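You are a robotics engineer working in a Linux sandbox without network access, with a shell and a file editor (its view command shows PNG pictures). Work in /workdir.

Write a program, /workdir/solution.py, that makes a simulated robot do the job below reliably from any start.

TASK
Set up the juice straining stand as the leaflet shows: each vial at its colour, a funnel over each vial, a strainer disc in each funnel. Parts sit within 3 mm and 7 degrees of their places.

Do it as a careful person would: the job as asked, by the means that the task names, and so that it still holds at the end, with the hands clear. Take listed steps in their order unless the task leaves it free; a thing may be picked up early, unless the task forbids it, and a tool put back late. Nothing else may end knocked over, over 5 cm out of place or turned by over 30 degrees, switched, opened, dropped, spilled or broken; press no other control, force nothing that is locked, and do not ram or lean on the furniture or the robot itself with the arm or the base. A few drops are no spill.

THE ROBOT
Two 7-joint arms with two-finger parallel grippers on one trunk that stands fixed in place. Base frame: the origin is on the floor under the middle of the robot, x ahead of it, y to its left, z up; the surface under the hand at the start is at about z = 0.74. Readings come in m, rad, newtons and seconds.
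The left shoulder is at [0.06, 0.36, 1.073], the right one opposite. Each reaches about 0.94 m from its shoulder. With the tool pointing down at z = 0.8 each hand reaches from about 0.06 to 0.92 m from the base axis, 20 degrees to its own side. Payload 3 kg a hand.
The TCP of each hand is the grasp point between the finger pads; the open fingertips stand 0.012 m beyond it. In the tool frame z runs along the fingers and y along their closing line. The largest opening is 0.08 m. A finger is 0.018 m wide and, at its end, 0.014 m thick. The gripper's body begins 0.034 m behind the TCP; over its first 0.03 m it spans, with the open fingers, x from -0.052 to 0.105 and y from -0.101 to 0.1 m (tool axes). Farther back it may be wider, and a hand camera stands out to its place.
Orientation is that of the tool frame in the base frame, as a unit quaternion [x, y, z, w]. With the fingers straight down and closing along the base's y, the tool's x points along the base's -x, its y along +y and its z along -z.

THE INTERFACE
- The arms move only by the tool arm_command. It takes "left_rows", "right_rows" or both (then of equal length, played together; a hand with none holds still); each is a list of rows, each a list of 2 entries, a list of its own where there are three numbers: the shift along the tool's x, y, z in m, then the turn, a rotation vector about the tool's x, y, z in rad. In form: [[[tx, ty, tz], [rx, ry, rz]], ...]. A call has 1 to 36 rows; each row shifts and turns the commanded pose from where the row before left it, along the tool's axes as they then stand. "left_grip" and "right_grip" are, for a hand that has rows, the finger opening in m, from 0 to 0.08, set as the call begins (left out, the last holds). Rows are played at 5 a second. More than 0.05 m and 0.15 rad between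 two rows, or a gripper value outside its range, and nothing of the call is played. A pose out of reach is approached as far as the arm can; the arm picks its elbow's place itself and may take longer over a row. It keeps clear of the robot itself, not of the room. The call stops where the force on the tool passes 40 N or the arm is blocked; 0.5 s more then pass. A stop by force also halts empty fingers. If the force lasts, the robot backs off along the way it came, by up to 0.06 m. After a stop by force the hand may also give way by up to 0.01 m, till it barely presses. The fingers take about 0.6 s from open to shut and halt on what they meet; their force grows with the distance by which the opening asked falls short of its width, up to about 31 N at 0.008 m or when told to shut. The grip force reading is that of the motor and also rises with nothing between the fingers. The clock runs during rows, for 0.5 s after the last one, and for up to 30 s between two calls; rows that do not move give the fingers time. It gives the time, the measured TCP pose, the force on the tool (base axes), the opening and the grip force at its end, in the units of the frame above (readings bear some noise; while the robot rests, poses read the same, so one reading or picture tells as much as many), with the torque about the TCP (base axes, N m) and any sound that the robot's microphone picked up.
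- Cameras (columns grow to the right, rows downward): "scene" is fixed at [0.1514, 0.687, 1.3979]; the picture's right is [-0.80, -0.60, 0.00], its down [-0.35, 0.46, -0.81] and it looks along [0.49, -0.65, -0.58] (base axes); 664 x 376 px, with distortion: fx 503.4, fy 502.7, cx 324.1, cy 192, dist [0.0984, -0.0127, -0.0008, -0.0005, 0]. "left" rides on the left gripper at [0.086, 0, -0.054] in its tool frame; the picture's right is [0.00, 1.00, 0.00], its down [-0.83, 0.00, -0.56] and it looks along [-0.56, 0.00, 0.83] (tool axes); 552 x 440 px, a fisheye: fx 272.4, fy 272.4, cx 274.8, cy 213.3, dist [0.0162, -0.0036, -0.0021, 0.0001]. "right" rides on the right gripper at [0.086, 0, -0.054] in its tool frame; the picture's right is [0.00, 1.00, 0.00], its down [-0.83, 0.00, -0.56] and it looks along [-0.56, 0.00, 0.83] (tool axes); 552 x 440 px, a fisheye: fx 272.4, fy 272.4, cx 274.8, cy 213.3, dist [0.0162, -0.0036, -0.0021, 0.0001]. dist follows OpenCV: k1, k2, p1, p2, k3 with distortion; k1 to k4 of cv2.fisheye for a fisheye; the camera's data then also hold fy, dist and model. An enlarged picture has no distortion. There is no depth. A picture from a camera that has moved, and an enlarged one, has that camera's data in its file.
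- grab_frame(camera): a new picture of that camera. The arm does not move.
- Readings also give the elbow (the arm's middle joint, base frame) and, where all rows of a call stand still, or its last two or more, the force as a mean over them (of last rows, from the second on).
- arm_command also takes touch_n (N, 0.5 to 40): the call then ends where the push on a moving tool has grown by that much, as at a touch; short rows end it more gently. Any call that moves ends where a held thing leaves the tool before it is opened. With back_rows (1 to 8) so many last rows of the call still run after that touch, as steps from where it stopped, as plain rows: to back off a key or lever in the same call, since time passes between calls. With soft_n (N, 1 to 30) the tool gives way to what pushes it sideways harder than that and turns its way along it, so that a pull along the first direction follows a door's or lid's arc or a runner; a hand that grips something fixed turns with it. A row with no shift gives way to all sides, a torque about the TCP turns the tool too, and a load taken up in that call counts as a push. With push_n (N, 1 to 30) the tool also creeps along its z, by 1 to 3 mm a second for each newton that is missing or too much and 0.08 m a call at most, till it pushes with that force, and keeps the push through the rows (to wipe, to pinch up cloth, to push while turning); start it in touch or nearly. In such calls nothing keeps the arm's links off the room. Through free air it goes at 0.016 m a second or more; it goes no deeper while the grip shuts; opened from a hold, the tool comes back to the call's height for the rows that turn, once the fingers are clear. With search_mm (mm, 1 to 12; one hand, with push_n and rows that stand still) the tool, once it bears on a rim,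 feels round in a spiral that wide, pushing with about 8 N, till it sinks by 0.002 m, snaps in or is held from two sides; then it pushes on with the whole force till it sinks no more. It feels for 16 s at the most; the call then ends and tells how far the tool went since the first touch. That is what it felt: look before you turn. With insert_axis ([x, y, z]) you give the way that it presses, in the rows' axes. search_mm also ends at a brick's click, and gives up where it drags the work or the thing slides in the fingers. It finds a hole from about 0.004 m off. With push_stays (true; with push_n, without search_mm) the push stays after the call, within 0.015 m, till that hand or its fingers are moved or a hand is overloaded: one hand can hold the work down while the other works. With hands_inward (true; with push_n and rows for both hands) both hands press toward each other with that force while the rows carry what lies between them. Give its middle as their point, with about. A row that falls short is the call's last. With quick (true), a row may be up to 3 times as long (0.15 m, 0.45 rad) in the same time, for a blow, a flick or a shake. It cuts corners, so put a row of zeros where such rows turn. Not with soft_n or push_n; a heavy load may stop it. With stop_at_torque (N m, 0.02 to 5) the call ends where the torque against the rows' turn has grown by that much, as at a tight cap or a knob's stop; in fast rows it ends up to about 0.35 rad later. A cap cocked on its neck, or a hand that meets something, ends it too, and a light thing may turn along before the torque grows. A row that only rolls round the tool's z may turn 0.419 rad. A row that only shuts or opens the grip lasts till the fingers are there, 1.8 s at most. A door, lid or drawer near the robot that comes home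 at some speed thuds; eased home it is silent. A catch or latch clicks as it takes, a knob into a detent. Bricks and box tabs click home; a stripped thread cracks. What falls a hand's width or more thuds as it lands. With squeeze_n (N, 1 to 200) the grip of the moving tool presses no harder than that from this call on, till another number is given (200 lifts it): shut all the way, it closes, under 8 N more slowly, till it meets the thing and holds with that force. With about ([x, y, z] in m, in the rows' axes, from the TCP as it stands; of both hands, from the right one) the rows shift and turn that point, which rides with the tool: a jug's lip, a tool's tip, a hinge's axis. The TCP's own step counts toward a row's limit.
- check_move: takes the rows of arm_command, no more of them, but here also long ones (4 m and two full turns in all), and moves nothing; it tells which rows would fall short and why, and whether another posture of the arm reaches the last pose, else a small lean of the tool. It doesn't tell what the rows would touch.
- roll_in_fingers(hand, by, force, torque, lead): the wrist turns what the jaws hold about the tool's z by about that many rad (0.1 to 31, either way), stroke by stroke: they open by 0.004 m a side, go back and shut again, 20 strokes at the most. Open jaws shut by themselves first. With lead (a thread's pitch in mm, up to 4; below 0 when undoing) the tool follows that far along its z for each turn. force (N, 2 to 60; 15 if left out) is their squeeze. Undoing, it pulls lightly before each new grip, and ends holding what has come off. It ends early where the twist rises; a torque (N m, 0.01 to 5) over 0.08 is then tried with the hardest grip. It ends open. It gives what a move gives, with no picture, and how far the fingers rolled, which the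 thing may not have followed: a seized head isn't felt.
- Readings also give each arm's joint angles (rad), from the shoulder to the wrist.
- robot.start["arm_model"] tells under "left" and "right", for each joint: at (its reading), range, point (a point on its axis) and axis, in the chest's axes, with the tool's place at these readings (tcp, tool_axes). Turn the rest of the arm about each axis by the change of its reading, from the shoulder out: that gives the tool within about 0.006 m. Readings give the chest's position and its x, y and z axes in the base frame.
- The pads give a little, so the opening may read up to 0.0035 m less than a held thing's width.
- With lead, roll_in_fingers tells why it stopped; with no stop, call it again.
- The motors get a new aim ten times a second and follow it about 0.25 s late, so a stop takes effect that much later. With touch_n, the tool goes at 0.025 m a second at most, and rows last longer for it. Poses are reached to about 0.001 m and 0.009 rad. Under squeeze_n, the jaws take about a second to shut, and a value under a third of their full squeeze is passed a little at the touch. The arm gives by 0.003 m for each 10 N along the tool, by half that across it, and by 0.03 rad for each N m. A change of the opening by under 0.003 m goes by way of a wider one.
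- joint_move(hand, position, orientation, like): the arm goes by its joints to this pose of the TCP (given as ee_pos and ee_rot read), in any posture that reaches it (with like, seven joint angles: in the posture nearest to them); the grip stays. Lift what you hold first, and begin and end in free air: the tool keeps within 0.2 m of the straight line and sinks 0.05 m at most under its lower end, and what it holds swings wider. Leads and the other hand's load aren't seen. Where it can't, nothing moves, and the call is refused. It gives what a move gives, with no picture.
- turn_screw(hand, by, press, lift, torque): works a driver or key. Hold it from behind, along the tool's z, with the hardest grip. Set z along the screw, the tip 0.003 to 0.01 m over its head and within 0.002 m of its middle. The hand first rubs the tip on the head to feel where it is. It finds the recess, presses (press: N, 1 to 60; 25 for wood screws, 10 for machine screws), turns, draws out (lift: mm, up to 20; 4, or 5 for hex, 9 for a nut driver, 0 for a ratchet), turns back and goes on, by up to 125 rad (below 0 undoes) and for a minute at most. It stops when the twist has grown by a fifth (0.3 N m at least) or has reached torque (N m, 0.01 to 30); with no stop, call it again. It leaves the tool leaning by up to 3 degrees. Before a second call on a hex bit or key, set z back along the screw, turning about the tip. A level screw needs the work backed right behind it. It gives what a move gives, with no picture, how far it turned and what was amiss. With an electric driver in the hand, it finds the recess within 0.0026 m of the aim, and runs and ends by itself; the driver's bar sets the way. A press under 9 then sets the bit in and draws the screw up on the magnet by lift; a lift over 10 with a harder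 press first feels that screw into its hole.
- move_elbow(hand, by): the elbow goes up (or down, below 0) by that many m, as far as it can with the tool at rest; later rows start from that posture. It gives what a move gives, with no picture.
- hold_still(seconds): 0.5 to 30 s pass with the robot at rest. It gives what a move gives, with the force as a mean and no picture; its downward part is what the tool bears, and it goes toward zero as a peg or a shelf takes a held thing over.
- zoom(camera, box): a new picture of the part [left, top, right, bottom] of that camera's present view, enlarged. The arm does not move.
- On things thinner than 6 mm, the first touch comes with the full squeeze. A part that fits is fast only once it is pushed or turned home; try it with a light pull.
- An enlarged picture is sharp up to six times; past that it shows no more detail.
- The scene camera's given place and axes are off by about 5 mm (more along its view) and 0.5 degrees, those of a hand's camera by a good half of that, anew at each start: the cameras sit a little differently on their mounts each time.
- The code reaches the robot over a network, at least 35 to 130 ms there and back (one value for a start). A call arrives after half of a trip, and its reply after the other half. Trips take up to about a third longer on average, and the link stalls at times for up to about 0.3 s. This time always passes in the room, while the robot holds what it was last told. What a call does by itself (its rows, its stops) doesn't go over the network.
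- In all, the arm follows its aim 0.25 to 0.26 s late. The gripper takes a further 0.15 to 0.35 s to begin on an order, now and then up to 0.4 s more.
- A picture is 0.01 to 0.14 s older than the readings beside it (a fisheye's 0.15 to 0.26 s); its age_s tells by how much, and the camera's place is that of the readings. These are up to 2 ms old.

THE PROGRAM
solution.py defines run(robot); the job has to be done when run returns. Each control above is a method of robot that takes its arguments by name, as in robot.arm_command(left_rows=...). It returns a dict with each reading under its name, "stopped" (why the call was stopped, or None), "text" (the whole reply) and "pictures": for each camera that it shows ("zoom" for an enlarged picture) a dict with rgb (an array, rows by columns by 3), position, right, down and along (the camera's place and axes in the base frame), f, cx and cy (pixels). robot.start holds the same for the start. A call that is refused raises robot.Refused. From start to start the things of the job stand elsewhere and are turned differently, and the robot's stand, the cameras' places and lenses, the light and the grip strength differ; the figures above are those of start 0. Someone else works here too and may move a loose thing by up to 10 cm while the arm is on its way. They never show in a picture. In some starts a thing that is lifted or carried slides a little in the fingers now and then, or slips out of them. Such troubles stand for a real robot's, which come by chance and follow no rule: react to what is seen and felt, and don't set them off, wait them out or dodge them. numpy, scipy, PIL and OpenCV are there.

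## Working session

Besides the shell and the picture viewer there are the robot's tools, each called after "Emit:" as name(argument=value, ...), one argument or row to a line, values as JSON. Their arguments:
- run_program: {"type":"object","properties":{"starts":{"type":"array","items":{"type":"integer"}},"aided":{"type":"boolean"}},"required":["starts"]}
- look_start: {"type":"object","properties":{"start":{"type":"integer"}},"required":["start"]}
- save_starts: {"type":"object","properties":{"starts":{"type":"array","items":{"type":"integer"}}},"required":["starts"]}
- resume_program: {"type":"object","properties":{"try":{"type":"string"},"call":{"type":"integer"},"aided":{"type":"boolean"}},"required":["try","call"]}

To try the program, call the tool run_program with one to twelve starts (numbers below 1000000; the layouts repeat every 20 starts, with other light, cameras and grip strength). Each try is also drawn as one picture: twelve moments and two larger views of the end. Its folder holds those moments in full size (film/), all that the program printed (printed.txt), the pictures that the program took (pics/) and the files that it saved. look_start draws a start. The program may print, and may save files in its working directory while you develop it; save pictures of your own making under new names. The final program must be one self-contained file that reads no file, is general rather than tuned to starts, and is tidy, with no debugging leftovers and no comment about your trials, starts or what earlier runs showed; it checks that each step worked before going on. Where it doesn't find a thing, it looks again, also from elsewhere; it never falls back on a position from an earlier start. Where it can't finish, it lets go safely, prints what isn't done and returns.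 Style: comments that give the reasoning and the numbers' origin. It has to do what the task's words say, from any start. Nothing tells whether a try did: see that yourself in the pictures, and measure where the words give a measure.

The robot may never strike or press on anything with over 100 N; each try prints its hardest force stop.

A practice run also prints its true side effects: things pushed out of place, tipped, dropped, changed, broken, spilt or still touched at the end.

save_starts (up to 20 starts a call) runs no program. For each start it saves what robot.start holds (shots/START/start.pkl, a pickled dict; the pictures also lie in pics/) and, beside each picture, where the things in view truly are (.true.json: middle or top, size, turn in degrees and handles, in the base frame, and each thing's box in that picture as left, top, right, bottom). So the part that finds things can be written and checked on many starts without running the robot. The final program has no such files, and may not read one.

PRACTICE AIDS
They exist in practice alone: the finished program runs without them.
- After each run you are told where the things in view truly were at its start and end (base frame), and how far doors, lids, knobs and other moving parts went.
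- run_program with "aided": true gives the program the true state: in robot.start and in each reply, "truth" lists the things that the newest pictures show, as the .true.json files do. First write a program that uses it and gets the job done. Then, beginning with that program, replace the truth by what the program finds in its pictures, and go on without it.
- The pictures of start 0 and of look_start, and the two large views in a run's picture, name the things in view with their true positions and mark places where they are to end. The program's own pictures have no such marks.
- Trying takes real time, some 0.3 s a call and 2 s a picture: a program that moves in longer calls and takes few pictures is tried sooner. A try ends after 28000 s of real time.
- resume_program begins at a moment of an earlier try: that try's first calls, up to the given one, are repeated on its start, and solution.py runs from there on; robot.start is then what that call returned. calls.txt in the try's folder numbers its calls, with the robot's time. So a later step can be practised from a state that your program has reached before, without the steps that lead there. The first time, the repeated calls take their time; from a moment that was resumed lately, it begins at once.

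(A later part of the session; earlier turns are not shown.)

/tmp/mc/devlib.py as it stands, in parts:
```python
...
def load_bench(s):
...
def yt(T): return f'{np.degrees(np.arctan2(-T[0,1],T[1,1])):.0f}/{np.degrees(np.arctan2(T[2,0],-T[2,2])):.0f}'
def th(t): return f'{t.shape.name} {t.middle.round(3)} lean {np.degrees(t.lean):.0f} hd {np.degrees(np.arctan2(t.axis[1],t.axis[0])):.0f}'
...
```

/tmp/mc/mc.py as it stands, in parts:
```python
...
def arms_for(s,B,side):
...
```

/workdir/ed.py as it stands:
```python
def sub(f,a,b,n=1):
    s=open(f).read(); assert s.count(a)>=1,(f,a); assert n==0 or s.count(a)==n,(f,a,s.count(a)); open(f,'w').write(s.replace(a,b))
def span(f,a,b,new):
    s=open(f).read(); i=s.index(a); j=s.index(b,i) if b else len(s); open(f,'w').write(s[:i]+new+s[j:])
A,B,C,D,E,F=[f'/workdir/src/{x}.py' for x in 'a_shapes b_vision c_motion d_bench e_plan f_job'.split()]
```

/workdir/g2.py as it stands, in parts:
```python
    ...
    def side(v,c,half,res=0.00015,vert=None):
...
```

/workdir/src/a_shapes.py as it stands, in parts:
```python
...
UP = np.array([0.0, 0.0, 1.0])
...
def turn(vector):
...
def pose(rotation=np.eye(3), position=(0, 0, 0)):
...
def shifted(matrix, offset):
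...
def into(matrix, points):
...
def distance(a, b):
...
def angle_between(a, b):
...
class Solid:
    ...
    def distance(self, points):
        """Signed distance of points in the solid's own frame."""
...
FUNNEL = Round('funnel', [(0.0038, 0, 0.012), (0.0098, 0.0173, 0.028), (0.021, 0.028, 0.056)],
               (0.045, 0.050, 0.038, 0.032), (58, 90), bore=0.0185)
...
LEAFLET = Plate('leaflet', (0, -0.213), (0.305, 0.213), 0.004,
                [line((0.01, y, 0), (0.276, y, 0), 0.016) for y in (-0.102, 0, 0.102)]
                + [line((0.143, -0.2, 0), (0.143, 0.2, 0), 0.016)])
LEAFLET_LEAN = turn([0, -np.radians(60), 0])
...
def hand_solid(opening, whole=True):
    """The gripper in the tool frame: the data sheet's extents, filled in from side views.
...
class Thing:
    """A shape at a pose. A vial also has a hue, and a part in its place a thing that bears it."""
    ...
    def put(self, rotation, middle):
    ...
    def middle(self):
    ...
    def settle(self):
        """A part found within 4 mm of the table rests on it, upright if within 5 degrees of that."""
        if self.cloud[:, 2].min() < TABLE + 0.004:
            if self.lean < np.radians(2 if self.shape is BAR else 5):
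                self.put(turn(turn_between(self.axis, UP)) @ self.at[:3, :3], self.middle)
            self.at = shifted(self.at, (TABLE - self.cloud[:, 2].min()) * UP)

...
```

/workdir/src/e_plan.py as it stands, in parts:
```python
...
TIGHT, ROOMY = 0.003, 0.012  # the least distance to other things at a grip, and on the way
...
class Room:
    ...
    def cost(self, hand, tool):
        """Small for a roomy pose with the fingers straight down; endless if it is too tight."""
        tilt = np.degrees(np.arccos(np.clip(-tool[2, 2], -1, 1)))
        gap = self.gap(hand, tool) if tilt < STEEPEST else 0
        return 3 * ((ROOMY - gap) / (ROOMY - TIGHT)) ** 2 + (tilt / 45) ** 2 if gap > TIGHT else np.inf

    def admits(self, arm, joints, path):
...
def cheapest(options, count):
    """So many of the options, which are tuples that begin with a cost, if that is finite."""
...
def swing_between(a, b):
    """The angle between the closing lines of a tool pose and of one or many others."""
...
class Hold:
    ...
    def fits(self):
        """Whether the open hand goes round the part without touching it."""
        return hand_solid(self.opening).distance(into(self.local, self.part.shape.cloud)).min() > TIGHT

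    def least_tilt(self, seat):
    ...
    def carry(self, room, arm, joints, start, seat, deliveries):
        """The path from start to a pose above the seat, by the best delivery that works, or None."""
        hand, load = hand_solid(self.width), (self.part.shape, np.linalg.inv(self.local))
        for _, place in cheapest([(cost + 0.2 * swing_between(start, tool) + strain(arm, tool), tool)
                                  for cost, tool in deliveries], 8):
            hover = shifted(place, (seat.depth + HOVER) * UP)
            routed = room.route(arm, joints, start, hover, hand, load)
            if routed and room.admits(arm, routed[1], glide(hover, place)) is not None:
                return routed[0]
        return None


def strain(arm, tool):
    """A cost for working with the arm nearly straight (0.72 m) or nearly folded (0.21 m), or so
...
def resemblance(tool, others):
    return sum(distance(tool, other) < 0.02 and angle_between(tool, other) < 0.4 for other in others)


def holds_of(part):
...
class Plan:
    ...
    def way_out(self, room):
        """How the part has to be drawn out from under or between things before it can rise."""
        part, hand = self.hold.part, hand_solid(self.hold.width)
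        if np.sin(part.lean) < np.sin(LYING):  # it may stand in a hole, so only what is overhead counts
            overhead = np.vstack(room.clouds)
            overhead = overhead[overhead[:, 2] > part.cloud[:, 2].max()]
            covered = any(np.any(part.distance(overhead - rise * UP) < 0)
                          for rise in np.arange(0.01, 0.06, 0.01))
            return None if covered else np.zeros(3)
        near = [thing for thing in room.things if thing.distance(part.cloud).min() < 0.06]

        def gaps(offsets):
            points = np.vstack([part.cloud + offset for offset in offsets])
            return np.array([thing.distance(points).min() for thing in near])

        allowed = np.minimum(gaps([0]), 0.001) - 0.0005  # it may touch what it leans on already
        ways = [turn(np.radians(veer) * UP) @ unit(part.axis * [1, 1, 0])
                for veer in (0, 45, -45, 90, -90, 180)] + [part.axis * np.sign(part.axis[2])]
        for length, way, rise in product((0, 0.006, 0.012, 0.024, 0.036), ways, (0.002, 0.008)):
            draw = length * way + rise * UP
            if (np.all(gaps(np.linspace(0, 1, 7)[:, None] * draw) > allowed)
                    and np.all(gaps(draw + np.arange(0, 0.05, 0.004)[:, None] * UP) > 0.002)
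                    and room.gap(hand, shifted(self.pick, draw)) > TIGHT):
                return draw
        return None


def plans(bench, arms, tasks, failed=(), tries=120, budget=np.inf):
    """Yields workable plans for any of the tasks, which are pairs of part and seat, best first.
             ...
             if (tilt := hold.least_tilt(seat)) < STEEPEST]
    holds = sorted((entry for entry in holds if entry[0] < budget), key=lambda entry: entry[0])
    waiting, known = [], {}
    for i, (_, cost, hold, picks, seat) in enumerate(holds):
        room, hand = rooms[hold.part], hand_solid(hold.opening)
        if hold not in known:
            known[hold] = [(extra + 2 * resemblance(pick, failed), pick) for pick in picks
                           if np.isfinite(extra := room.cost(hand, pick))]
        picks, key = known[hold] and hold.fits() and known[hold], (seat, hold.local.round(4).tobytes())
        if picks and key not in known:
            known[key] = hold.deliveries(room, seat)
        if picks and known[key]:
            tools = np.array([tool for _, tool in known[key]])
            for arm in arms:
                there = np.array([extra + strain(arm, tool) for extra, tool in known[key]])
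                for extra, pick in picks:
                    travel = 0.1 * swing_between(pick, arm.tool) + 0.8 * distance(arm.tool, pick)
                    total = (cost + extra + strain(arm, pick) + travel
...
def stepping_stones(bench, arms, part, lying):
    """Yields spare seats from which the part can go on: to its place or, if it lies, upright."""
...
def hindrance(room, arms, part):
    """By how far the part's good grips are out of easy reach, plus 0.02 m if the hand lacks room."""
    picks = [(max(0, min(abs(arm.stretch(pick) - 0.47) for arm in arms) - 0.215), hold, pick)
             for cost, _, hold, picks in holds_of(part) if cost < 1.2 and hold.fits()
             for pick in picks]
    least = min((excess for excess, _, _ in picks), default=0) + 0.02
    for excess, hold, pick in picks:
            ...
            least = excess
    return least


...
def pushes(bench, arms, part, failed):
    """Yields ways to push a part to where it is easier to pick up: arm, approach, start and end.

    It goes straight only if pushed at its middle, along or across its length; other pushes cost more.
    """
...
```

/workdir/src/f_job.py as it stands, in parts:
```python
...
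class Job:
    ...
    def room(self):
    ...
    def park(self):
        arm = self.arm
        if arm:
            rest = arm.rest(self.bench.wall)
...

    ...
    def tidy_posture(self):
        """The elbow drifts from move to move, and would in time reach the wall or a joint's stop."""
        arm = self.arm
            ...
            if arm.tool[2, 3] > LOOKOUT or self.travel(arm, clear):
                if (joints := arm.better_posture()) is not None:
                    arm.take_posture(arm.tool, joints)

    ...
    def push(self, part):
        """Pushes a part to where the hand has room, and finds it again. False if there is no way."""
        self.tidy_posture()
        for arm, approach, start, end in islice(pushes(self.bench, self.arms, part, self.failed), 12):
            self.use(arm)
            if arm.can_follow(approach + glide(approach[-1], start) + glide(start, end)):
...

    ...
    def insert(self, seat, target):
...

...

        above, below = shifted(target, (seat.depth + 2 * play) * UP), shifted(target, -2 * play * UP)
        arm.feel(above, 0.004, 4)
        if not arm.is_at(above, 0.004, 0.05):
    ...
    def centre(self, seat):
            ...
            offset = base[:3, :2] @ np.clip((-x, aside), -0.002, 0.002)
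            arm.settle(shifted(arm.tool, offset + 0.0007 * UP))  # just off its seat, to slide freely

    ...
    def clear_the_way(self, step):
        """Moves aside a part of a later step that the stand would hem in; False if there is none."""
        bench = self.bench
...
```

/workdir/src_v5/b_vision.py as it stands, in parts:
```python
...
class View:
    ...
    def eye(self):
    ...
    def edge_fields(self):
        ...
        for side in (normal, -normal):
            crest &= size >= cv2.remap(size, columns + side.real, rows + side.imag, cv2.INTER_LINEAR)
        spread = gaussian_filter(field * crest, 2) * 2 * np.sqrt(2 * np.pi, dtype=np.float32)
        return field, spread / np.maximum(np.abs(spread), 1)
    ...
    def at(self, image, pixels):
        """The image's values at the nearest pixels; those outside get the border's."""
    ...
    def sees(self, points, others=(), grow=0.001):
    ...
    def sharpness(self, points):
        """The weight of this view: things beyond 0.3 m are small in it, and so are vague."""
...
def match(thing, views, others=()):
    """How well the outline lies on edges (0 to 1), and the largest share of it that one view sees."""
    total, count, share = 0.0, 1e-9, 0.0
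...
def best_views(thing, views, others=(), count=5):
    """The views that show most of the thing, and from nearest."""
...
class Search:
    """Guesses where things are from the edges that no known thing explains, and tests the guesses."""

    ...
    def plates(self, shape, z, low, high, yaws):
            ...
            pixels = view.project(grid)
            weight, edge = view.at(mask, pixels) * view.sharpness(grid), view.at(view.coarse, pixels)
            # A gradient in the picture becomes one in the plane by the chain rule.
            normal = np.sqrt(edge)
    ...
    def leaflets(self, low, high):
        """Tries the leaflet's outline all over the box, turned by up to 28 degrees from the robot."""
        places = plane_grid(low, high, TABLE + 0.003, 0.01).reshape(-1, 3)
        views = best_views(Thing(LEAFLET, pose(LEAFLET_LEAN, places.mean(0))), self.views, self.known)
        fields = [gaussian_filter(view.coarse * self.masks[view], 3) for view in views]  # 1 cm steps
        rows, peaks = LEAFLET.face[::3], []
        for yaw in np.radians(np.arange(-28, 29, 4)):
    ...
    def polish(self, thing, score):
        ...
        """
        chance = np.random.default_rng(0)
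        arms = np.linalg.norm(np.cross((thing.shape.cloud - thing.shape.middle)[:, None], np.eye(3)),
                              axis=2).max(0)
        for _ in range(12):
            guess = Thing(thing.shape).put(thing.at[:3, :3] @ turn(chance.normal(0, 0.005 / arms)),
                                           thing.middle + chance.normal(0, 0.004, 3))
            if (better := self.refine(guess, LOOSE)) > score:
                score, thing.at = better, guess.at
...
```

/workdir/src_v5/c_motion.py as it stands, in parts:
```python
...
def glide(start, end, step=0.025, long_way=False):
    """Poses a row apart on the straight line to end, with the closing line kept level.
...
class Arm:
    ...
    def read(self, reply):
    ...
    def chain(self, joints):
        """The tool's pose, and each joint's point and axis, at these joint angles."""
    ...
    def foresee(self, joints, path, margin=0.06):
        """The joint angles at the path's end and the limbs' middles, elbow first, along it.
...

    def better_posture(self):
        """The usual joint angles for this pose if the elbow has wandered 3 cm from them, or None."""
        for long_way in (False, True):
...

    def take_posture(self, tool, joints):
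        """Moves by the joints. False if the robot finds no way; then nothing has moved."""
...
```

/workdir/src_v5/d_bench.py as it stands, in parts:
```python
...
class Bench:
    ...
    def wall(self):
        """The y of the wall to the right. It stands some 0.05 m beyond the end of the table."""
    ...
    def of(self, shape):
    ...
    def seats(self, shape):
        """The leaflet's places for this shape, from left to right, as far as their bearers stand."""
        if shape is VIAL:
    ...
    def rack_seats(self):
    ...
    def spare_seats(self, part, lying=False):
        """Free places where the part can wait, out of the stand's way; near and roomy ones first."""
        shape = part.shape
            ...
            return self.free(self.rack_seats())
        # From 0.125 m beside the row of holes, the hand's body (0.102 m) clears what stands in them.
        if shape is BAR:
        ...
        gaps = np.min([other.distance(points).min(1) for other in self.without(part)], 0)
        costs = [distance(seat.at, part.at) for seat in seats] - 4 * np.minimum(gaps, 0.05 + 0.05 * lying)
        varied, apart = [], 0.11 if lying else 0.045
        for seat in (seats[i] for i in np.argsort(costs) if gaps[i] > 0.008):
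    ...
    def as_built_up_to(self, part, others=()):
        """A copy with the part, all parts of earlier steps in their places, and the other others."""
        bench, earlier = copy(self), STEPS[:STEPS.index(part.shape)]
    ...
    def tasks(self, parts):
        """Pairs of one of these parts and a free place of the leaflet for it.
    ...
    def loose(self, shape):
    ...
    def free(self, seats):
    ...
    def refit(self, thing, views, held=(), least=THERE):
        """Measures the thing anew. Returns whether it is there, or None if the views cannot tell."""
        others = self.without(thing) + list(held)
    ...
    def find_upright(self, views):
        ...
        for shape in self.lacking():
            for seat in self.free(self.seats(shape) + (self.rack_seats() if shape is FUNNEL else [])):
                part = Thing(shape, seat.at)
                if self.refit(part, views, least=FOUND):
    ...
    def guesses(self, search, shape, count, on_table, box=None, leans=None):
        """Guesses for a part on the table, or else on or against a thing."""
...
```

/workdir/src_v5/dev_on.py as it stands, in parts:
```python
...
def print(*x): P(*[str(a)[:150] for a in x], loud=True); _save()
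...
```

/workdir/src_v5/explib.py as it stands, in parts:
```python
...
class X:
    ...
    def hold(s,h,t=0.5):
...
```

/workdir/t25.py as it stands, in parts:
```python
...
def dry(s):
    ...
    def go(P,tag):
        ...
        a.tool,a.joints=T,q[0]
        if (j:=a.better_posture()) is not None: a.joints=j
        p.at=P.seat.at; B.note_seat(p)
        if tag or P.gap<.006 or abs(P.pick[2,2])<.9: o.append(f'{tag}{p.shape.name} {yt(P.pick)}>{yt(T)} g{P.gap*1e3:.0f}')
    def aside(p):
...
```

```bash
cd /workdir; cat > e13.py <<'E'
from ed import *
sub(A,'"""A part found within 4 mm of the table rests on it, upright if within 5 degrees of that."""','"""A part found within 4 mm of the table rests on it; if nearly upright, then upright."""')
sub(B,"""            crest &= size >= cv2.remap(size, columns + side.real, rows + side.imag, cv2.INTER_LINEAR)
""","""            beside = cv2.remap(size, columns + side.real, rows + side.imag, cv2.INTER_LINEAR)
            crest &= size >= beside
""")
sub(B,'"""How well the outline lies on edges (0 to 1), and the largest share of it that one view sees."""','"""How well the outline lies on edges (0 to 1), and the largest share of it in one view."""')
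sub(B,'"""Guesses where things are from the edges that no known thing explains, and tests the guesses."""','"""Makes and tests guesses of where things are, from edges that no known thing explains."""')
sub(B,"""            weight, edge = view.at(mask, pixels) * view.sharpness(grid), view.at(view.coarse, pixels)
""","""            weight = view.at(mask, pixels) * view.sharpness(grid)
            edge = view.at(view.coarse, pixels)
""")
sub(B,'"""Tries the leaflet\'s outline all over the box, turned by up to 28 degrees from the robot."""','"""Tries the leaflet\'s outline all over the box, facing the robot within 28 degrees."""')
sub(B,"""        views = best_views(Thing(LEAFLET, pose(LEAFLET_LEAN, places.mean(0))), self.views, self.known)
        fields = [gaussian_filter(view.coarse * self.masks[view], 3) for view in views]  # 1 cm steps
""","""        middling = Thing(LEAFLET, pose(LEAFLET_LEAN, places.mean(0)))
        views = best_views(middling, self.views, self.known)
        # Spread by 3 px more, the edges bridge the 0.01 m between the places.
        fields = [gaussian_filter(view.coarse * self.masks[view], 3) for view in views]
""")
sub(B,"""        chance = np.random.default_rng(0)
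        arms = np.linalg.norm(np.cross((thing.shape.cloud - thing.shape.middle)[:, None], np.eye(3)),
                              axis=2).max(0)
        for _ in range(12):
            guess = Thing(thing.shape).put(thing.at[:3, :3] @ turn(chance.normal(0, 0.005 / arms)),
                                           thing.middle + chance.normal(0, 0.004, 3))
""","""        chance, shape = np.random.default_rng(0), thing.shape
        levers = np.cross((shape.cloud - shape.middle)[:, None], np.eye(3))
        angles = 0.005 / np.linalg.norm(levers, axis=2).max(0)
        for _ in range(12):
            guess = Thing(shape).put(thing.at[:3, :3] @ turn(chance.normal(0, angles)),
                                     thing.middle + chance.normal(0, 0.004, 3))
""")
sub(C,'"""The usual joint angles for this pose if the elbow has wandered 3 cm from them, or None."""','"""The usual joint angles for this pose if the elbow has wandered 0.03 m off, or None."""')
sub(D,'"""The leaflet\'s places for this shape, from left to right, as far as their bearers stand."""','"""The leaflet\'s places for this shape, left to right, as far as their bearers stand."""')
sub(D,'"""Free places where the part can wait, out of the stand\'s way; near and roomy ones first."""','"""Free places where the part can wait, clear of the stand; near and roomy ones first."""')
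sub(D,"# From 0.125 m beside the row of holes, the hand's body (0.102 m) clears what stands in them.","# From 0.125 m beside the holes, the hand's body (0.102 m) clears what stands in them.")
sub(D,"""        costs = [distance(seat.at, part.at) for seat in seats] - 4 * np.minimum(gaps, 0.05 + 0.05 * lying)
""","""        ample = 0.1 if lying else 0.05  # a slanted hand needs more room
        costs = [distance(seat.at, part.at) for seat in seats] - 4 * np.minimum(gaps, ample)
""")
sub(D,'"""A copy with the part, all parts of earlier steps in their places, and the other others."""','"""A copy as it will be at the part\'s step, with only those others that are then left."""')
sub(D,'"""Measures the thing anew. Returns whether it is there, or None if the views cannot tell."""','"""Measures the thing anew. Returns whether it is there; None if the views cannot tell."""')
sub(D,"""            for seat in self.free(self.seats(shape) + (self.rack_seats() if shape is FUNNEL else [])):
""","""            seats = self.seats(shape) + (self.rack_seats() if shape is FUNNEL else [])
            for seat in self.free(seats):
""")
sub(E,"""        return 3 * ((ROOMY - gap) / (ROOMY - TIGHT)) ** 2 + (tilt / 45) ** 2 if gap > TIGHT else np.inf
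""","""        if gap <= TIGHT:
            return np.inf
        return 3 * ((ROOMY - gap) / (ROOMY - TIGHT)) ** 2 + (tilt / 45) ** 2
""")
sub(E,"""        return hand_solid(self.opening).distance(into(self.local, self.part.shape.cloud)).min() > TIGHT
""","""        cloud = into(self.local, self.part.shape.cloud)
        return hand_solid(self.opening).distance(cloud).min() > TIGHT
""")
sub(E,'"""The path from start to a pose above the seat, by the best delivery that works, or None."""','"""The path from start to above the seat, by the best delivery that works, or None."""')
sub(E,"""        for _, place in cheapest([(cost + 0.2 * swing_between(start, tool) + strain(arm, tool), tool)
                                  for cost, tool in deliveries], 8):
""","""        options = [(cost + 0.2 * swing_between(start, tool) + strain(arm, tool), tool)
                   for cost, tool in deliveries]
        for _, place in cheapest(options, 8):
""")
sub(E,"""    return sum(distance(tool, other) < 0.02 and angle_between(tool, other) < 0.4 for other in others)
""","""    return sum(distance(tool, other) < 0.02 and angle_between(tool, other) < 0.4
               for other in others)
""")
sub(E,"# it may stand in a hole, so only what is overhead counts","# it may stand in a hole; only what is above counts")
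sub(E,"""        picks, key = known[hold] and hold.fits() and known[hold], (seat, hold.local.round(4).tobytes())
""","""        picks = known[hold] if known[hold] and hold.fits() else []
        key = seat, hold.local.round(4).tobytes()
""")
sub(E,'"""By how far the part\'s good grips are out of easy reach, plus 0.02 m if the hand lacks room."""','"""How far the part\'s good grips are out of easy reach, plus 0.02 m if the hand lacks room."""')
sub(E,"It goes straight only if pushed at its middle, along or across its length; other pushes cost more.","It goes straight only if pushed at its middle, along or across its length; the rest cost more.")
sub(F,'"""The elbow drifts from move to move, and would in time reach the wall or a joint\'s stop."""','"""The elbow drifts from move to move, and would in time reach the wall or a stop."""')
sub(F,'"""Pushes a part to where the hand has room, and finds it again. False if there is no way."""','"""Pushes a part to where the hand has room and finds it again; False if there is no way."""')
sub(F,"""        for arm, approach, start, end in islice(pushes(self.bench, self.arms, part, self.failed), 12):
""","""        ways = pushes(self.bench, self.arms, part, self.failed)
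        for arm, approach, start, end in islice(ways, 12):
""")
sub(F,"""        above, below = shifted(target, (seat.depth + 2 * play) * UP), shifted(target, -2 * play * UP)
""","""        above, below = (shifted(target, z * UP) for z in (seat.depth + 2 * play, -2 * play))
""")
sub(F,"# just off its seat, to slide freely","# just off its seat, to slide")
sub(F,'"""Moves aside a part of a later step that the stand would hem in; False if there is none."""','"""Moves aside a later step\'s part that the stand would hem in; False if there is none."""')
E
python e13.py; awk 'length>100{print FILENAME":"FNR": "length": "$0}' src/[a-f]_*.py; cat build.sh; cat /tmp/d1.txt /tmp/d2.txt
```

```text
#!/bin/bash
cd /workdir; cat src/[a-f]_*.py "$@" > solution.py
10 38s ASIDE bar 90/-0>90/0 g12
```

```bash
cd /workdir; cat src/[a-f]_*.py > /tmp/s.py; cat > lint.py <<'E'
import ast,re,sys,collections
src=open(sys.argv[1]).read(); T=ast.parse(src)
names=collections.Counter(n.id for n in ast.walk(T) if isinstance(n,ast.Name) and isinstance(n.ctx,ast.Load))
attrs=collections.Counter(n.attr for n in ast.walk(T) if isinstance(n,ast.Attribute) and isinstance(n.ctx,ast.Load))
for n in ast.walk(T):
    if isinstance(n,(ast.FunctionDef,ast.ClassDef)) and not names[n.name] and not attrs[n.name] and not n.name.startswith('__'): print('unused def',n.name)
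    if isinstance(n,ast.Attribute) and isinstance(n.ctx,ast.Store) and not attrs[n.attr]: print('unused attr',n.attr)
    if isinstance(n,(ast.Import,ast.ImportFrom)):
        for a in n.names:
            if not names[a.asname or a.name]: print('unused import',a.name)
    if isinstance(n,ast.FunctionDef):
        loads={m.id for m in ast.walk(n) if isinstance(m,ast.Name) and isinstance(m.ctx,ast.Load)}
        for m in ast.walk(n):
            if isinstance(m,ast.Name) and isinstance(m.ctx,ast.Store) and m.id not in loads and m.id!='_': print('unused local',n.name,m.id)
        for a in n.args.args:
            if a.arg not in loads and a.arg!='self': print('unused arg',n.name,a.arg)
for n in T.body:
    if isinstance(n,ast.Assign):
        for m in ast.walk(n):
            if isinstance(m,ast.Name) and isinstance(m.ctx,ast.Store) and not names[m.id]: print('unused const',m.id)
print(len(src.splitlines()),'lines')
E
python lint.py /tmp/s.py; sleep 400; cat /tmp/d1.txt /tmp/d2.txt
```

```text
unused def run
2258 lines
0 48s ASIDE funnel 93/30>90/-18 g10 | vial 0/-30>-60/-30 g12 | funnel -165/30>-120/30 g12
1 40s pillar 0/38>60/38 g12 | disc 150/-30>150/-30 g12 | disc 0/30>-0/30 g12 | disc -0/38>-0/38 g12
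2 27s 
3 30s funnel 109/-20>150/68 g12
4 26s funnel 141/-30>150/58 g12
5 26s 
6 27s 
7 31s ASIDE bar 92/0>90/0 g11
8 24s 
9 29s funnel -59/30>-30/-28 g11
10 38s ASIDE bar 90/-0>90/0 g12
```

```bash
cd /workdir; ps aux | grep t25 | head; cat /tmp/d2.txt; export OMP_NUM_THREADS=1 OPENBLAS_NUM_THREADS=1; ./build.sh; sed -e 's/        p.at=P.seat.at; B.note_seat(p)/        p.at=P.seat.at; B.note_seat(p); print(tag,th(p),a.name,f"{time.time()-t0:.0f}",flush=True)/' t25.py > t25v.py; timeout 150 python t25v.py 11
```

```text
agent     8462  0.0  0.0   4320  2672 ?        S    04:24   0:00 grep t25
10 38s ASIDE bar 90/-0>90/0 g12
 vial [0.659 0.05  0.779] lean 0 hd -78 left 5
 vial [0.659 0.106 0.779] lean 0 hd -78 left 6
 vial [0.659 0.162 0.779] lean 0 hd -78 left 7
 vial [ 0.659 -0.006  0.779] lean 0 hd -78 left 7
 vial [ 0.659 -0.062  0.779] lean 0 hd -78 left 7
 pillar [0.659 0.208 0.794] lean 0 hd -78 left 8
 pillar [ 0.659 -0.108  0.794] lean 0 hd -78 left 9
 bar [0.659 0.05  0.836] lean 0 hd -78 left 9
```

```bash
cd /workdir; pkill -f "t25.py 10"; export OMP_NUM_THREADS=1 OPENBLAS_NUM_THREADS=1; (python t25.py 12 13 14 15 16 17 18 19 > /tmp/d2.txt 2>&1 &); cat > t53.py <<'E'
from mc import *
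B,_=load_bench(11)
for t in B.things: print(th(t))
B2=B.as_built_up_to(B.of(FUNNEL)[0],B.parts[:0]+[p for p in B.parts if p is not B.of(FUNNEL)[0]])
A=arms_for(11,B2,-1)
for p in B2.loose(FUNNEL):
    t=time.time(); P=next(plans(B2,A,B2.tasks([p])),None); print(th(p),P and (yt(P.pick),yt(P.path[-1])),time.time()-t,flush=True)
E
timeout 400 python t53.py
```

```text
base [0.659 0.05  0.761] lean 0 hd -78
rack [ 0.66  -0.27   0.778] lean 0 hd 2
leaflet [0.863 0.049 0.743] lean 60 hd 170
bar [0.511 0.079 0.752] lean 0 hd -88
vial [0.564 0.403 0.771] lean 0 hd -140
vial [0.689 0.361 0.771] lean 0 hd -145
vial [0.759 0.252 0.771] lean 0 hd -160
vial [0.611 0.326 0.771] lean 0 hd 155
vial [0.649 0.417 0.771] lean 0 hd 57
disc [ 0.567 -0.193  0.763] lean 0 hd -16
disc [ 0.601 -0.275  0.763] lean 0 hd -74
disc [ 0.533 -0.129  0.763] lean 0 hd -1
disc [ 0.552 -0.4    0.762] lean 0 hd 90
disc [ 0.523 -0.326  0.763] lean 0 hd 35
funnel [ 0.66  -0.27   0.778] lean 0 hd 0
funnel [ 0.66  -0.215  0.778] lean 0 hd 10
funnel [ 0.63  -0.402  0.768] lean 0 hd 122
funnel [ 0.821 -0.274  0.768] lean 0 hd 171
pillar [0.485 0.315 0.786] lean 0 hd -143
pillar [0.649 0.261 0.786] lean 0 hd 110
funnel [ 0.717 -0.413  0.761] lean 88 hd -92
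funnel [ 0.66  -0.27   0.778] lean 0 hd 0 ('60/-10', '60/-10') 1.2664165496826172
funnel [ 0.66  -0.215  0.778] lean 0 hd 10 ('60/-10', '60/-10') 1.128319263458252
funnel [ 0.63  -0.402  0.768] lean 0 hd 122 ('30/-20', '30/-20') 1.289560317993164
funnel [ 0.821 -0.274  0.768] lean 0 hd 171 ('15/-20', '15/-20') 1.2839338779449463
funnel [ 0.717 -0.413  0.761] lean 88 hd -92 None 9.57068943977356
```

```bash
cd /workdir; grep -n "funnel" runs/017_start111/dbg.txt | grep -v "refit" | cut -c1-200 | head -40; cat /tmp/d2.txt
```

```text
12:  40.3 admit funnel [ 0.66  -0.27   0.778] lean 0 hd -3 True  
13:  40.3 admit funnel [ 0.66  -0.214  0.778] lean 0 hd -2 True  
14:  40.3 admit funnel [ 0.629 -0.402  0.768] lean 0 hd 106 True  
15:  40.3 admit funnel [ 0.821 -0.273  0.768] lean 0 hd -152 True  
19:         funnel [ 0.717 -0.413  0.761] lean 89 hd -92 0.55 
20:         funnel [ 0.716 -0.44   0.761] lean 91 hd 89 0.48 
21:         funnel [ 0.828 -0.278  0.765] lean 97 hd -165 0.28 
22:         funnel [ 0.551 -0.393  0.775] lean 170 hd -93 0.24
23:  85.0 identify funnel [ 0.717 -0.413  0.761] lean 89 hd -92 -> funnel [ 0.715 -0.412  0.762] lean 90 hd -91 0.63 [12, 13, 14] 19s
24:  85.0 admit funnel [ 0.715 -0.412  0.761] lean 90 hd -91 True  
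94: 433.6 no plan for ['funnel [ 0.715 -0.412  0.761] lean 90 hd -91'] 7s
95: 433.6 aside? funnel [ 0.715 -0.412  0.761] lean 90 hd -91
96: 433.6 no plan for ['funnel [ 0.715 -0.412  0.761] lean 90 hd -91'] 3s
97: 469.9 plan funnel [ 0.715 -0.412  0.761] lean 90 hd -91 right gap 12 -91/10>-90/-22 to [ 0.799 -0.407  0.743] draw (0.0 0.0 2.0) 24s
104: 497.7 placed funnel (2.7 0.9 -0.2) view 55
105: 497.7 aside funnel [ 0.715 -0.412  0.761] lean 90 hd -91 -> funnel [ 0.805 -0.429  0.758] lean 57 hd -82 True
106: 497.7 plan funnel [ 0.805 -0.429  0.758] lean 57 hd -82 right gap 12 -82/10>-15/-47 to [0.657 0.162 0.808] draw (0.0 0.0 2.0) 4s
115: 534.7 placed funnel (0.6 0.3 -0.0) view 59
116: 534.7 plan funnel [ 0.659 -0.215  0.778] lean 0 hd 3 right gap 12 60/-10>60/-10 to [0.658 0.106 0.808] draw (0.0 0.0 0.0) 5s
123: 573.7 placed funnel (0.4 -0.6 0.0) view 63
124: 577.9 plan funnel [ 0.659 -0.27   0.778] lean 0 hd -11 right gap 12 60/0>60/0 to [0.658 0.051 0.808] draw (0.0 0.0 0.0) 6s
131: 613.5 placed funnel (0.8 -0.5 0.0) view 67
132: 613.5 plan funnel [ 0.628 -0.402  0.768] lean 0 hd 40 right gap 12 60/0>60/0 to [ 0.658 -0.006  0.808] draw (0.0 0.0 0.0) 5s
138: 651.5 placed funnel (0.6 0.7 0.0) view 71
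139: 651.5 plan funnel [ 0.821 -0.272  0.768] lean 0 hd -138 right gap 12 45/-10>60/-10 to [ 0.658 -0.062  0.808] draw (0.0 0.0 0.0) 3s
145: 686.8 placed funnel (0.7 -0.7 -0.0) view 75
```

```bash
cd /workdir; export OMP_NUM_THREADS=1 OPENBLAS_NUM_THREADS=1; cat > t54.py <<'E'
from mc import *
B,_=load_bench(11)
f=[p for p in B.of(FUNNEL) if p.lean>1][0]
B2=B.as_built_up_to(f,[p for p in B.parts if p is not f])
A=arms_for(11,B2,-1)
for ly in (False,True):
    t=time.time(); S=stepping_stones(B2,A,f,ly)
    while some:=list(islice(S,8)):
        print(ly,len(some),time.time()-t,flush=True)
        P=next(plans(B2,A,[(f,s) for s in some]),None); print(P and (yt(P.pick),yt(P.path[-1]),P.seat.at[:3,3]),time.time()-t,flush=True)
        if P: break
E
timeout 500 python t54.py; cat /tmp/d2.txt
```

```text
False 3 3.897095203399658
None 8.808587074279785
True 8 35.52300810813904
('87/-10', '98/21', array([ 0.799, -0.407,  0.743])) 39.20468211174011
12 23s 
```

```bash
cd /workdir; export OMP_NUM_THREADS=1 OPENBLAS_NUM_THREADS=1; cat /tmp/d2.txt; cat > t55.py <<'E'
import faulthandler,sys; faulthandler.dump_traceback_later(100,repeat=True)
exec(open('t25v.py').read())
E
timeout 320 python t55.py 11 2>&1 | grep -v "site-packages" | head -60; cat /tmp/d2.txt
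```

```text
12 23s 
 vial [0.659 0.05  0.779] lean 0 hd -78 left 4
 vial [0.659 0.106 0.779] lean 0 hd -78 left 5
 vial [0.659 0.162 0.779] lean 0 hd -78 left 6
 vial [ 0.659 -0.006  0.779] lean 0 hd -78 left 7
 vial [ 0.659 -0.062  0.779] lean 0 hd -78 left 8
 pillar [0.659 0.208 0.794] lean 0 hd -78 left 8
 pillar [ 0.659 -0.108  0.794] lean 0 hd -78 left 9
 bar [0.659 0.05  0.836] lean 0 hd -78 left 9
Timeout (0:01:40)!
Thread 0x00007f5ba673c780 (most recent call first):
  File "/workdir/solution.py", line 118 in distance
  File "/workdir/solution.py", line 1388 in gap
  File "/workdir/solution.py", line 1395 in cost
  File "/workdir/solution.py", line 1495 in deliveries
  File "/workdir/solution.py", line 1629 in plans
  File "/workdir/solution.py", line 1669 in stepping_stones
  File "<string>", line 18 in aside
  File "<string>", line 29 in dry
  File "<string>", line 37 in <module>
  File "/workdir/t55.py", line 2 in <module>
LAY  funnel [ 0.729 -0.43   0.758] lean 58 hd -0 right 169
Timeout (0:01:40)!
Thread 0x00007f5ba673c780 (most recent call first):
  File "/workdir/solution.py", line 54 in apply
  File "/workdir/solution.py", line 1382 in gap
  File "/workdir/solution.py", line 1396 in cost
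  File "/workdir/solution.py", line 1625 in plans
  File "/workdir/solution.py", line 1669 in stepping_stones
  File "<string>", line 18 in aside
  File "<string>", line 29 in dry
  File "<string>", line 37 in <module>
  File "/workdir/t55.py", line 2 in <module>
Timeout (0:01:40)!
Thread 0x00007f5ba673c780 (most recent call first):
  File "/workdir/solution.py", line 1384 in gap
  File "/workdir/solution.py", line 1396 in cost
  File "/workdir/solution.py", line 1495 in deliveries
  File "/workdir/solution.py", line 1629 in plans
  File "/workdir/solution.py", line 1669 in stepping_stones
  File "<string>", line 18 in aside
  File "<string>", line 29 in dry
  File "<string>", line 37 in <module>
  File "/workdir/t55.py", line 2 in <module>
12 23s 
13 72s STUCK bar False | ASIDE funnel 86/38>90/-11 g10 | PUSH left 178/12 [0.004 0.135 0.   ]
14 33s 
15 44s vial -15/-30>-60/-30 g11
16 189s LAY funnel 89/-10>-0/23 g12 | funnel -0/-30>-90/28 g11
17 42s ASIDE bar 88/-0>90/0 g8
```

```bash
cd /workdir; pkill -f t25.py; cat /tmp/d2.txt; export OMP_NUM_THREADS=1 OPENBLAS_NUM_THREADS=1; cat > t56.py <<'E'
from mc import *
B,_=load_bench(11)
f=[p for p in B.of(FUNNEL) if p.lean>1][0]
B2=B.as_built_up_to(f,[p for p in B.parts if p is not f])
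A=arms_for(11,B2,-1)
S=B2.spare_seats(f,True)
S=[s for s in S if np.linalg.norm(Thing(FUNNEL,s.at).middle[:2]-(.729,-.43))<.012 and Thing(FUNNEL,s.at).lean<1.1]
for s in S:
    g=copy(f); g.at=s.at; print(th(g))
    L=B2.as_built_up_to(g,[p for p in B2.parts if p is not f])
    P=next(plans(L,A,L.tasks([g])),None); print(' direct',P and (P.cost,yt(P.pick),yt(P.path[-1])))
    for sp in L.spare_seats(g):
        P=next(plans(L,A,[(g,sp)]),None); print(' spare',sp.at[:3,3],P and (P.cost,yt(P.pick),yt(P.path[-1])))
        if P:
            g2=copy(g); g2.at=sp.at; L2=L.as_built_up_to(g2,[p for p in L.parts if p is not g])
            P=next(plans(L2,A,L2.tasks([g2]),tries=8,budget=6),None); print('   onward',P and P.cost)
E
timeout 400 python t56.py
```

```text
12 23s 
13 72s STUCK bar False | ASIDE funnel 86/38>90/-11 g10 | PUSH left 178/12 [0.004 0.135 0.   ]
14 33s 
15 44s vial -15/-30>-60/-30 g11
16 189s LAY funnel 89/-10>-0/23 g12 | funnel -0/-30>-90/28 g11
17 42s ASIDE bar 88/-0>90/0 g8
18 36s ASIDE bar 88/-0>90/0 g3
19 51s 
funnel [ 0.729 -0.43   0.758] lean 58 hd -60
 direct (np.float64(2.868937642618756), '120/0', '165/58')
 spare [ 0.66  -0.326  0.75 ] (np.float64(3.750933384752245), '115/-10', '-75/48')
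   onward 1.1899815289009121
 spare [ 0.72  -0.299  0.75 ] (np.float64(3.7509333847522486), '115/-10', '-75/48')
   onward 1.1251788458325203
 spare [ 0.72  -0.243  0.75 ] (np.float64(7.036521744586981), '115/-10', '-60/48')
   onward 1.090906503518477
funnel [ 0.729 -0.43   0.758] lean 58 hd -0
 direct (np.float64(2.1453680067437735), '-0/10', '-15/-48')
 spare [ 0.66  -0.326  0.75 ] (np.float64(2.7564500809996457), '180/-10', '-75/48')
   onward 1.1899815289009121
 spare [ 0.72  -0.299  0.75 ] (np.float64(2.756450080999656), '180/-10', '-75/48')
   onward 1.1251788458325203
 spare [ 0.72  -0.243  0.75 ] (np.float64(4.780994504989707), '-0/20', '-0/-38')
   onward 1.090906503518477
funnel [ 0.729 -0.43   0.758] lean 58 hd -120
 direct (np.float64(3.056355434428358), '60/0', '165/58')
 spare [ 0.66  -0.326  0.75 ] (np.float64(5.817923339526654), '60/0', '-60/58')
   onward 1.1899815289009121
 spare [ 0.72  -0.299  0.75 ] (np.float64(5.362045686007608), '60/0', '-90/58')
   onward 1.1251788458325203
 spare [ 0.72  -0.243  0.75 ] None
funnel [ 0.729 -0.43   0.758] lean 58 hd 180
 direct (np.float64(3.004594465071219), '-0/-0', '-150/58')
 spare [ 0.66  -0.326  0.75 ] (np.float64(5.490260518569615), '-0/-0', '-60/58')
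   onward 1.1899815289009121
 spare [ 0.72  -0.299  0.75 ] (np.float64(5.034756818080315), '-0/-0', '-90/58')
   onward 1.1251788458325203
 spare [ 0.72  -0.243  0.75 ] (np.float64(8.395073447890319), '-0/-10', '-60/48')
   onward 1.090906503518477
funnel [ 0.729 -0.43   0.758] lean 58 hd 60
 direct (np.float64(1.9247129400745895), '60/20', '45/-38')
 spare [ 0.66  -0.326  0.75 ] (np.float64(2.769857803280727), '60/20', '-60/-38')
   onward 1.1899815289009121
 spare [ 0.72  -0.299  0.75 ] (np.float64(2.955683322250203), '65/20', '135/-38')
   onward 1.1251788458325203
 spare [ 0.72  -0.243  0.75 ] (np.float64(4.41403031122918), '60/30', '-0/-28')
   onward 1.090906503518477
funnel [ 0.729 -0.43   0.758] lean 58 hd 120
 direct (np.float64(2.890401354750013), '-60/-0', '-150/58')
 spare [ 0.66  -0.326  0.75 ] (np.float64(3.033147825206113), '-60/-10', '-60/48')
   onward 1.1899815289009121
 spare [ 0.72  -0.299  0.75 ] (np.float64(3.085500189492319), '-60/-10', '-75/48')
   onward 1.1251788458325203
 spare [ 0.72  -0.243  0.75 ] (np.float64(5.667675468564614), '125/20', '-0/-38')
   onward 1.090906503518477
```

```bash
cd /workdir; export OMP_NUM_THREADS=1 OPENBLAS_NUM_THREADS=1; sed -e 's/^        if tag or P.gap/        if tag=="LAY ": import code; dbg(B,A,p,P); sys.exit()\n        if tag or P.gap/' t25v.py > /tmp/t.py; cat > t57.py <<'E'
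from mc import *
def dbg(B,A,p,P):
    pickle.dump((p.at,[(a.tool,a.joints) for a in A],[(t.shape.name,t.at,t.hue,bool(t.bearer)) for t in B.things],B.label_hues),open('/tmp/st.pkl','wb'))
    a=P.arm; print(a.name,a.tool[:3,3],yt(a.tool),a.joints,a.chain(a.joints)[1][3],B.wall, a.limits)
    print('direct',next(plans(B,A,B.tasks([p])),None))
    print('tasks',B.tasks([p]), [th(x) for x in B.loose(FUNNEL)])
exec(open('/tmp/t.py').read())
E
timeout 500 python t57.py 11 | tail
```

```text
 vial [ 0.659 -0.006  0.779] lean 0 hd -78 left 6
 vial [ 0.659 -0.062  0.779] lean 0 hd -78 left 6
 pillar [0.659 0.208 0.794] lean 0 hd -78 left 7
 pillar [ 0.659 -0.108  0.794] lean 0 hd -78 left 7
 bar [0.659 0.05  0.836] lean 0 hd -78 left 8
LAY  funnel [ 0.729 -0.43   0.758] lean 58 hd -0 right 129
right [ 0.742 -0.43   0.791] 180/20 [-0.459  0.787  0.318  1.855 -0.629  0.228 -2.816] [ 0.322 -0.461  1.241] -0.5852964310342621 [[-2.862 -1.728 -2.862  0.105 -2.862 -0.576 -3.648]
 [ 2.862  1.728  2.862  3.037  2.862  3.124  2.077]]
direct None
tasks [(<solution.Thing object at 0x7f89f44c8550>, <solution.Seat object at 0x7f8a08377350>)] ['funnel [ 0.66  -0.27   0.778] lean 0 hd 0', 'funnel [ 0.66  -0.215  0.778] lean 0 hd 10', 'funnel [ 0.63  -0.402  0.768] lean 0 hd 122', 'funnel [ 0.821 -0.274  0.768] lean 0 hd 171', 'funnel [ 0.729 -0.43   0.758] lean 58 hd -0']
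```

```bash
cd /workdir; export OMP_NUM_THREADS=1 OPENBLAS_NUM_THREADS=1; cat > e14.py <<'E'
from ed import *
span(C,"    def better_posture(self):","    def take_posture",'''    def better_posture(self, wall):
        """The usual joint angles for this pose if the elbow has wandered 0.03 m off, or None.

        They are no better if they bring the elbow to the wall.
        """
        for long_way in (False, True):
            foreseen = self.foresee(self.home, glide(self.home_tool, self.tool, 0.05, long_way))
            if foreseen and abs(foreseen[0][6] - self.joints[6]) < 2:  # wound the same way
                elbow, usual = (self.chain(joints)[1][3] for joints in (self.joints, foreseen[0]))
                clear = usual[1] > min(wall + self.ELBOW_RADIUS, elbow[1])
                return foreseen[0] if clear and np.linalg.norm(elbow - usual) > 0.03 else None
        return None

''')
sub(F,"""        arm = self.arm
        if arm and arm.better_posture() is not None:""","""        arm, wall = self.arm, self.bench.wall
        if arm and arm.better_posture(wall) is not None:""")
sub(F,"(joints := arm.better_posture())","(joints := arm.better_posture(wall))")
E
python e14.py; ./build.sh; sed -i 's/a.better_posture()/a.better_posture(B.wall)/' t25.py t25v.py
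sed -i 's/                if P:=next(plans(B,A,\[(p,x) for x in S\]),None): go(P,.LAY . if ly else .ASIDE .); return True/                while some:=list(islice(S,8)):\n                    if P:=next(plans(B,A,[(p,x) for x in some]),None): go(P,"LAY " if ly else "ASIDE "); return True/' t25.py; grep -n "islice" t25.py
(timeout 400 python t25.py 11 16 > /tmp/d1.txt 2>&1 &); timeout 400 python t25.py 1 13 18 0; sleep 20; cat /tmp/d1.txt
```

```text
18:                while some:=list(islice(S,8)):
1 53s pillar 0/38>60/38 g12 | disc 150/-30>150/-30 g12 | disc 0/30>-0/30 g12 | disc -0/38>-0/38 g12
13 63s STUCK bar False | ASIDE funnel 86/38>90/-11 g10 | PUSH left 178/12 [0.004 0.135 0.   ]
18 32s ASIDE bar 88/-0>90/0 g3
0 45s ASIDE funnel 93/30>90/-18 g10 | vial 0/-30>-60/-30 g12 | funnel -165/30>-120/30 g12
11 86s LAY funnel 87/-10>180/20 g12
16 73s LAY funnel 89/-10>180/23 g12 | funnel 180/-30>-165/28 g12
```

```bash
cd /workdir; ./build.sh src/dev_on.py; python -c "import ast;ast.parse(open('solution.py').read())"
```

```text
(no output)
```

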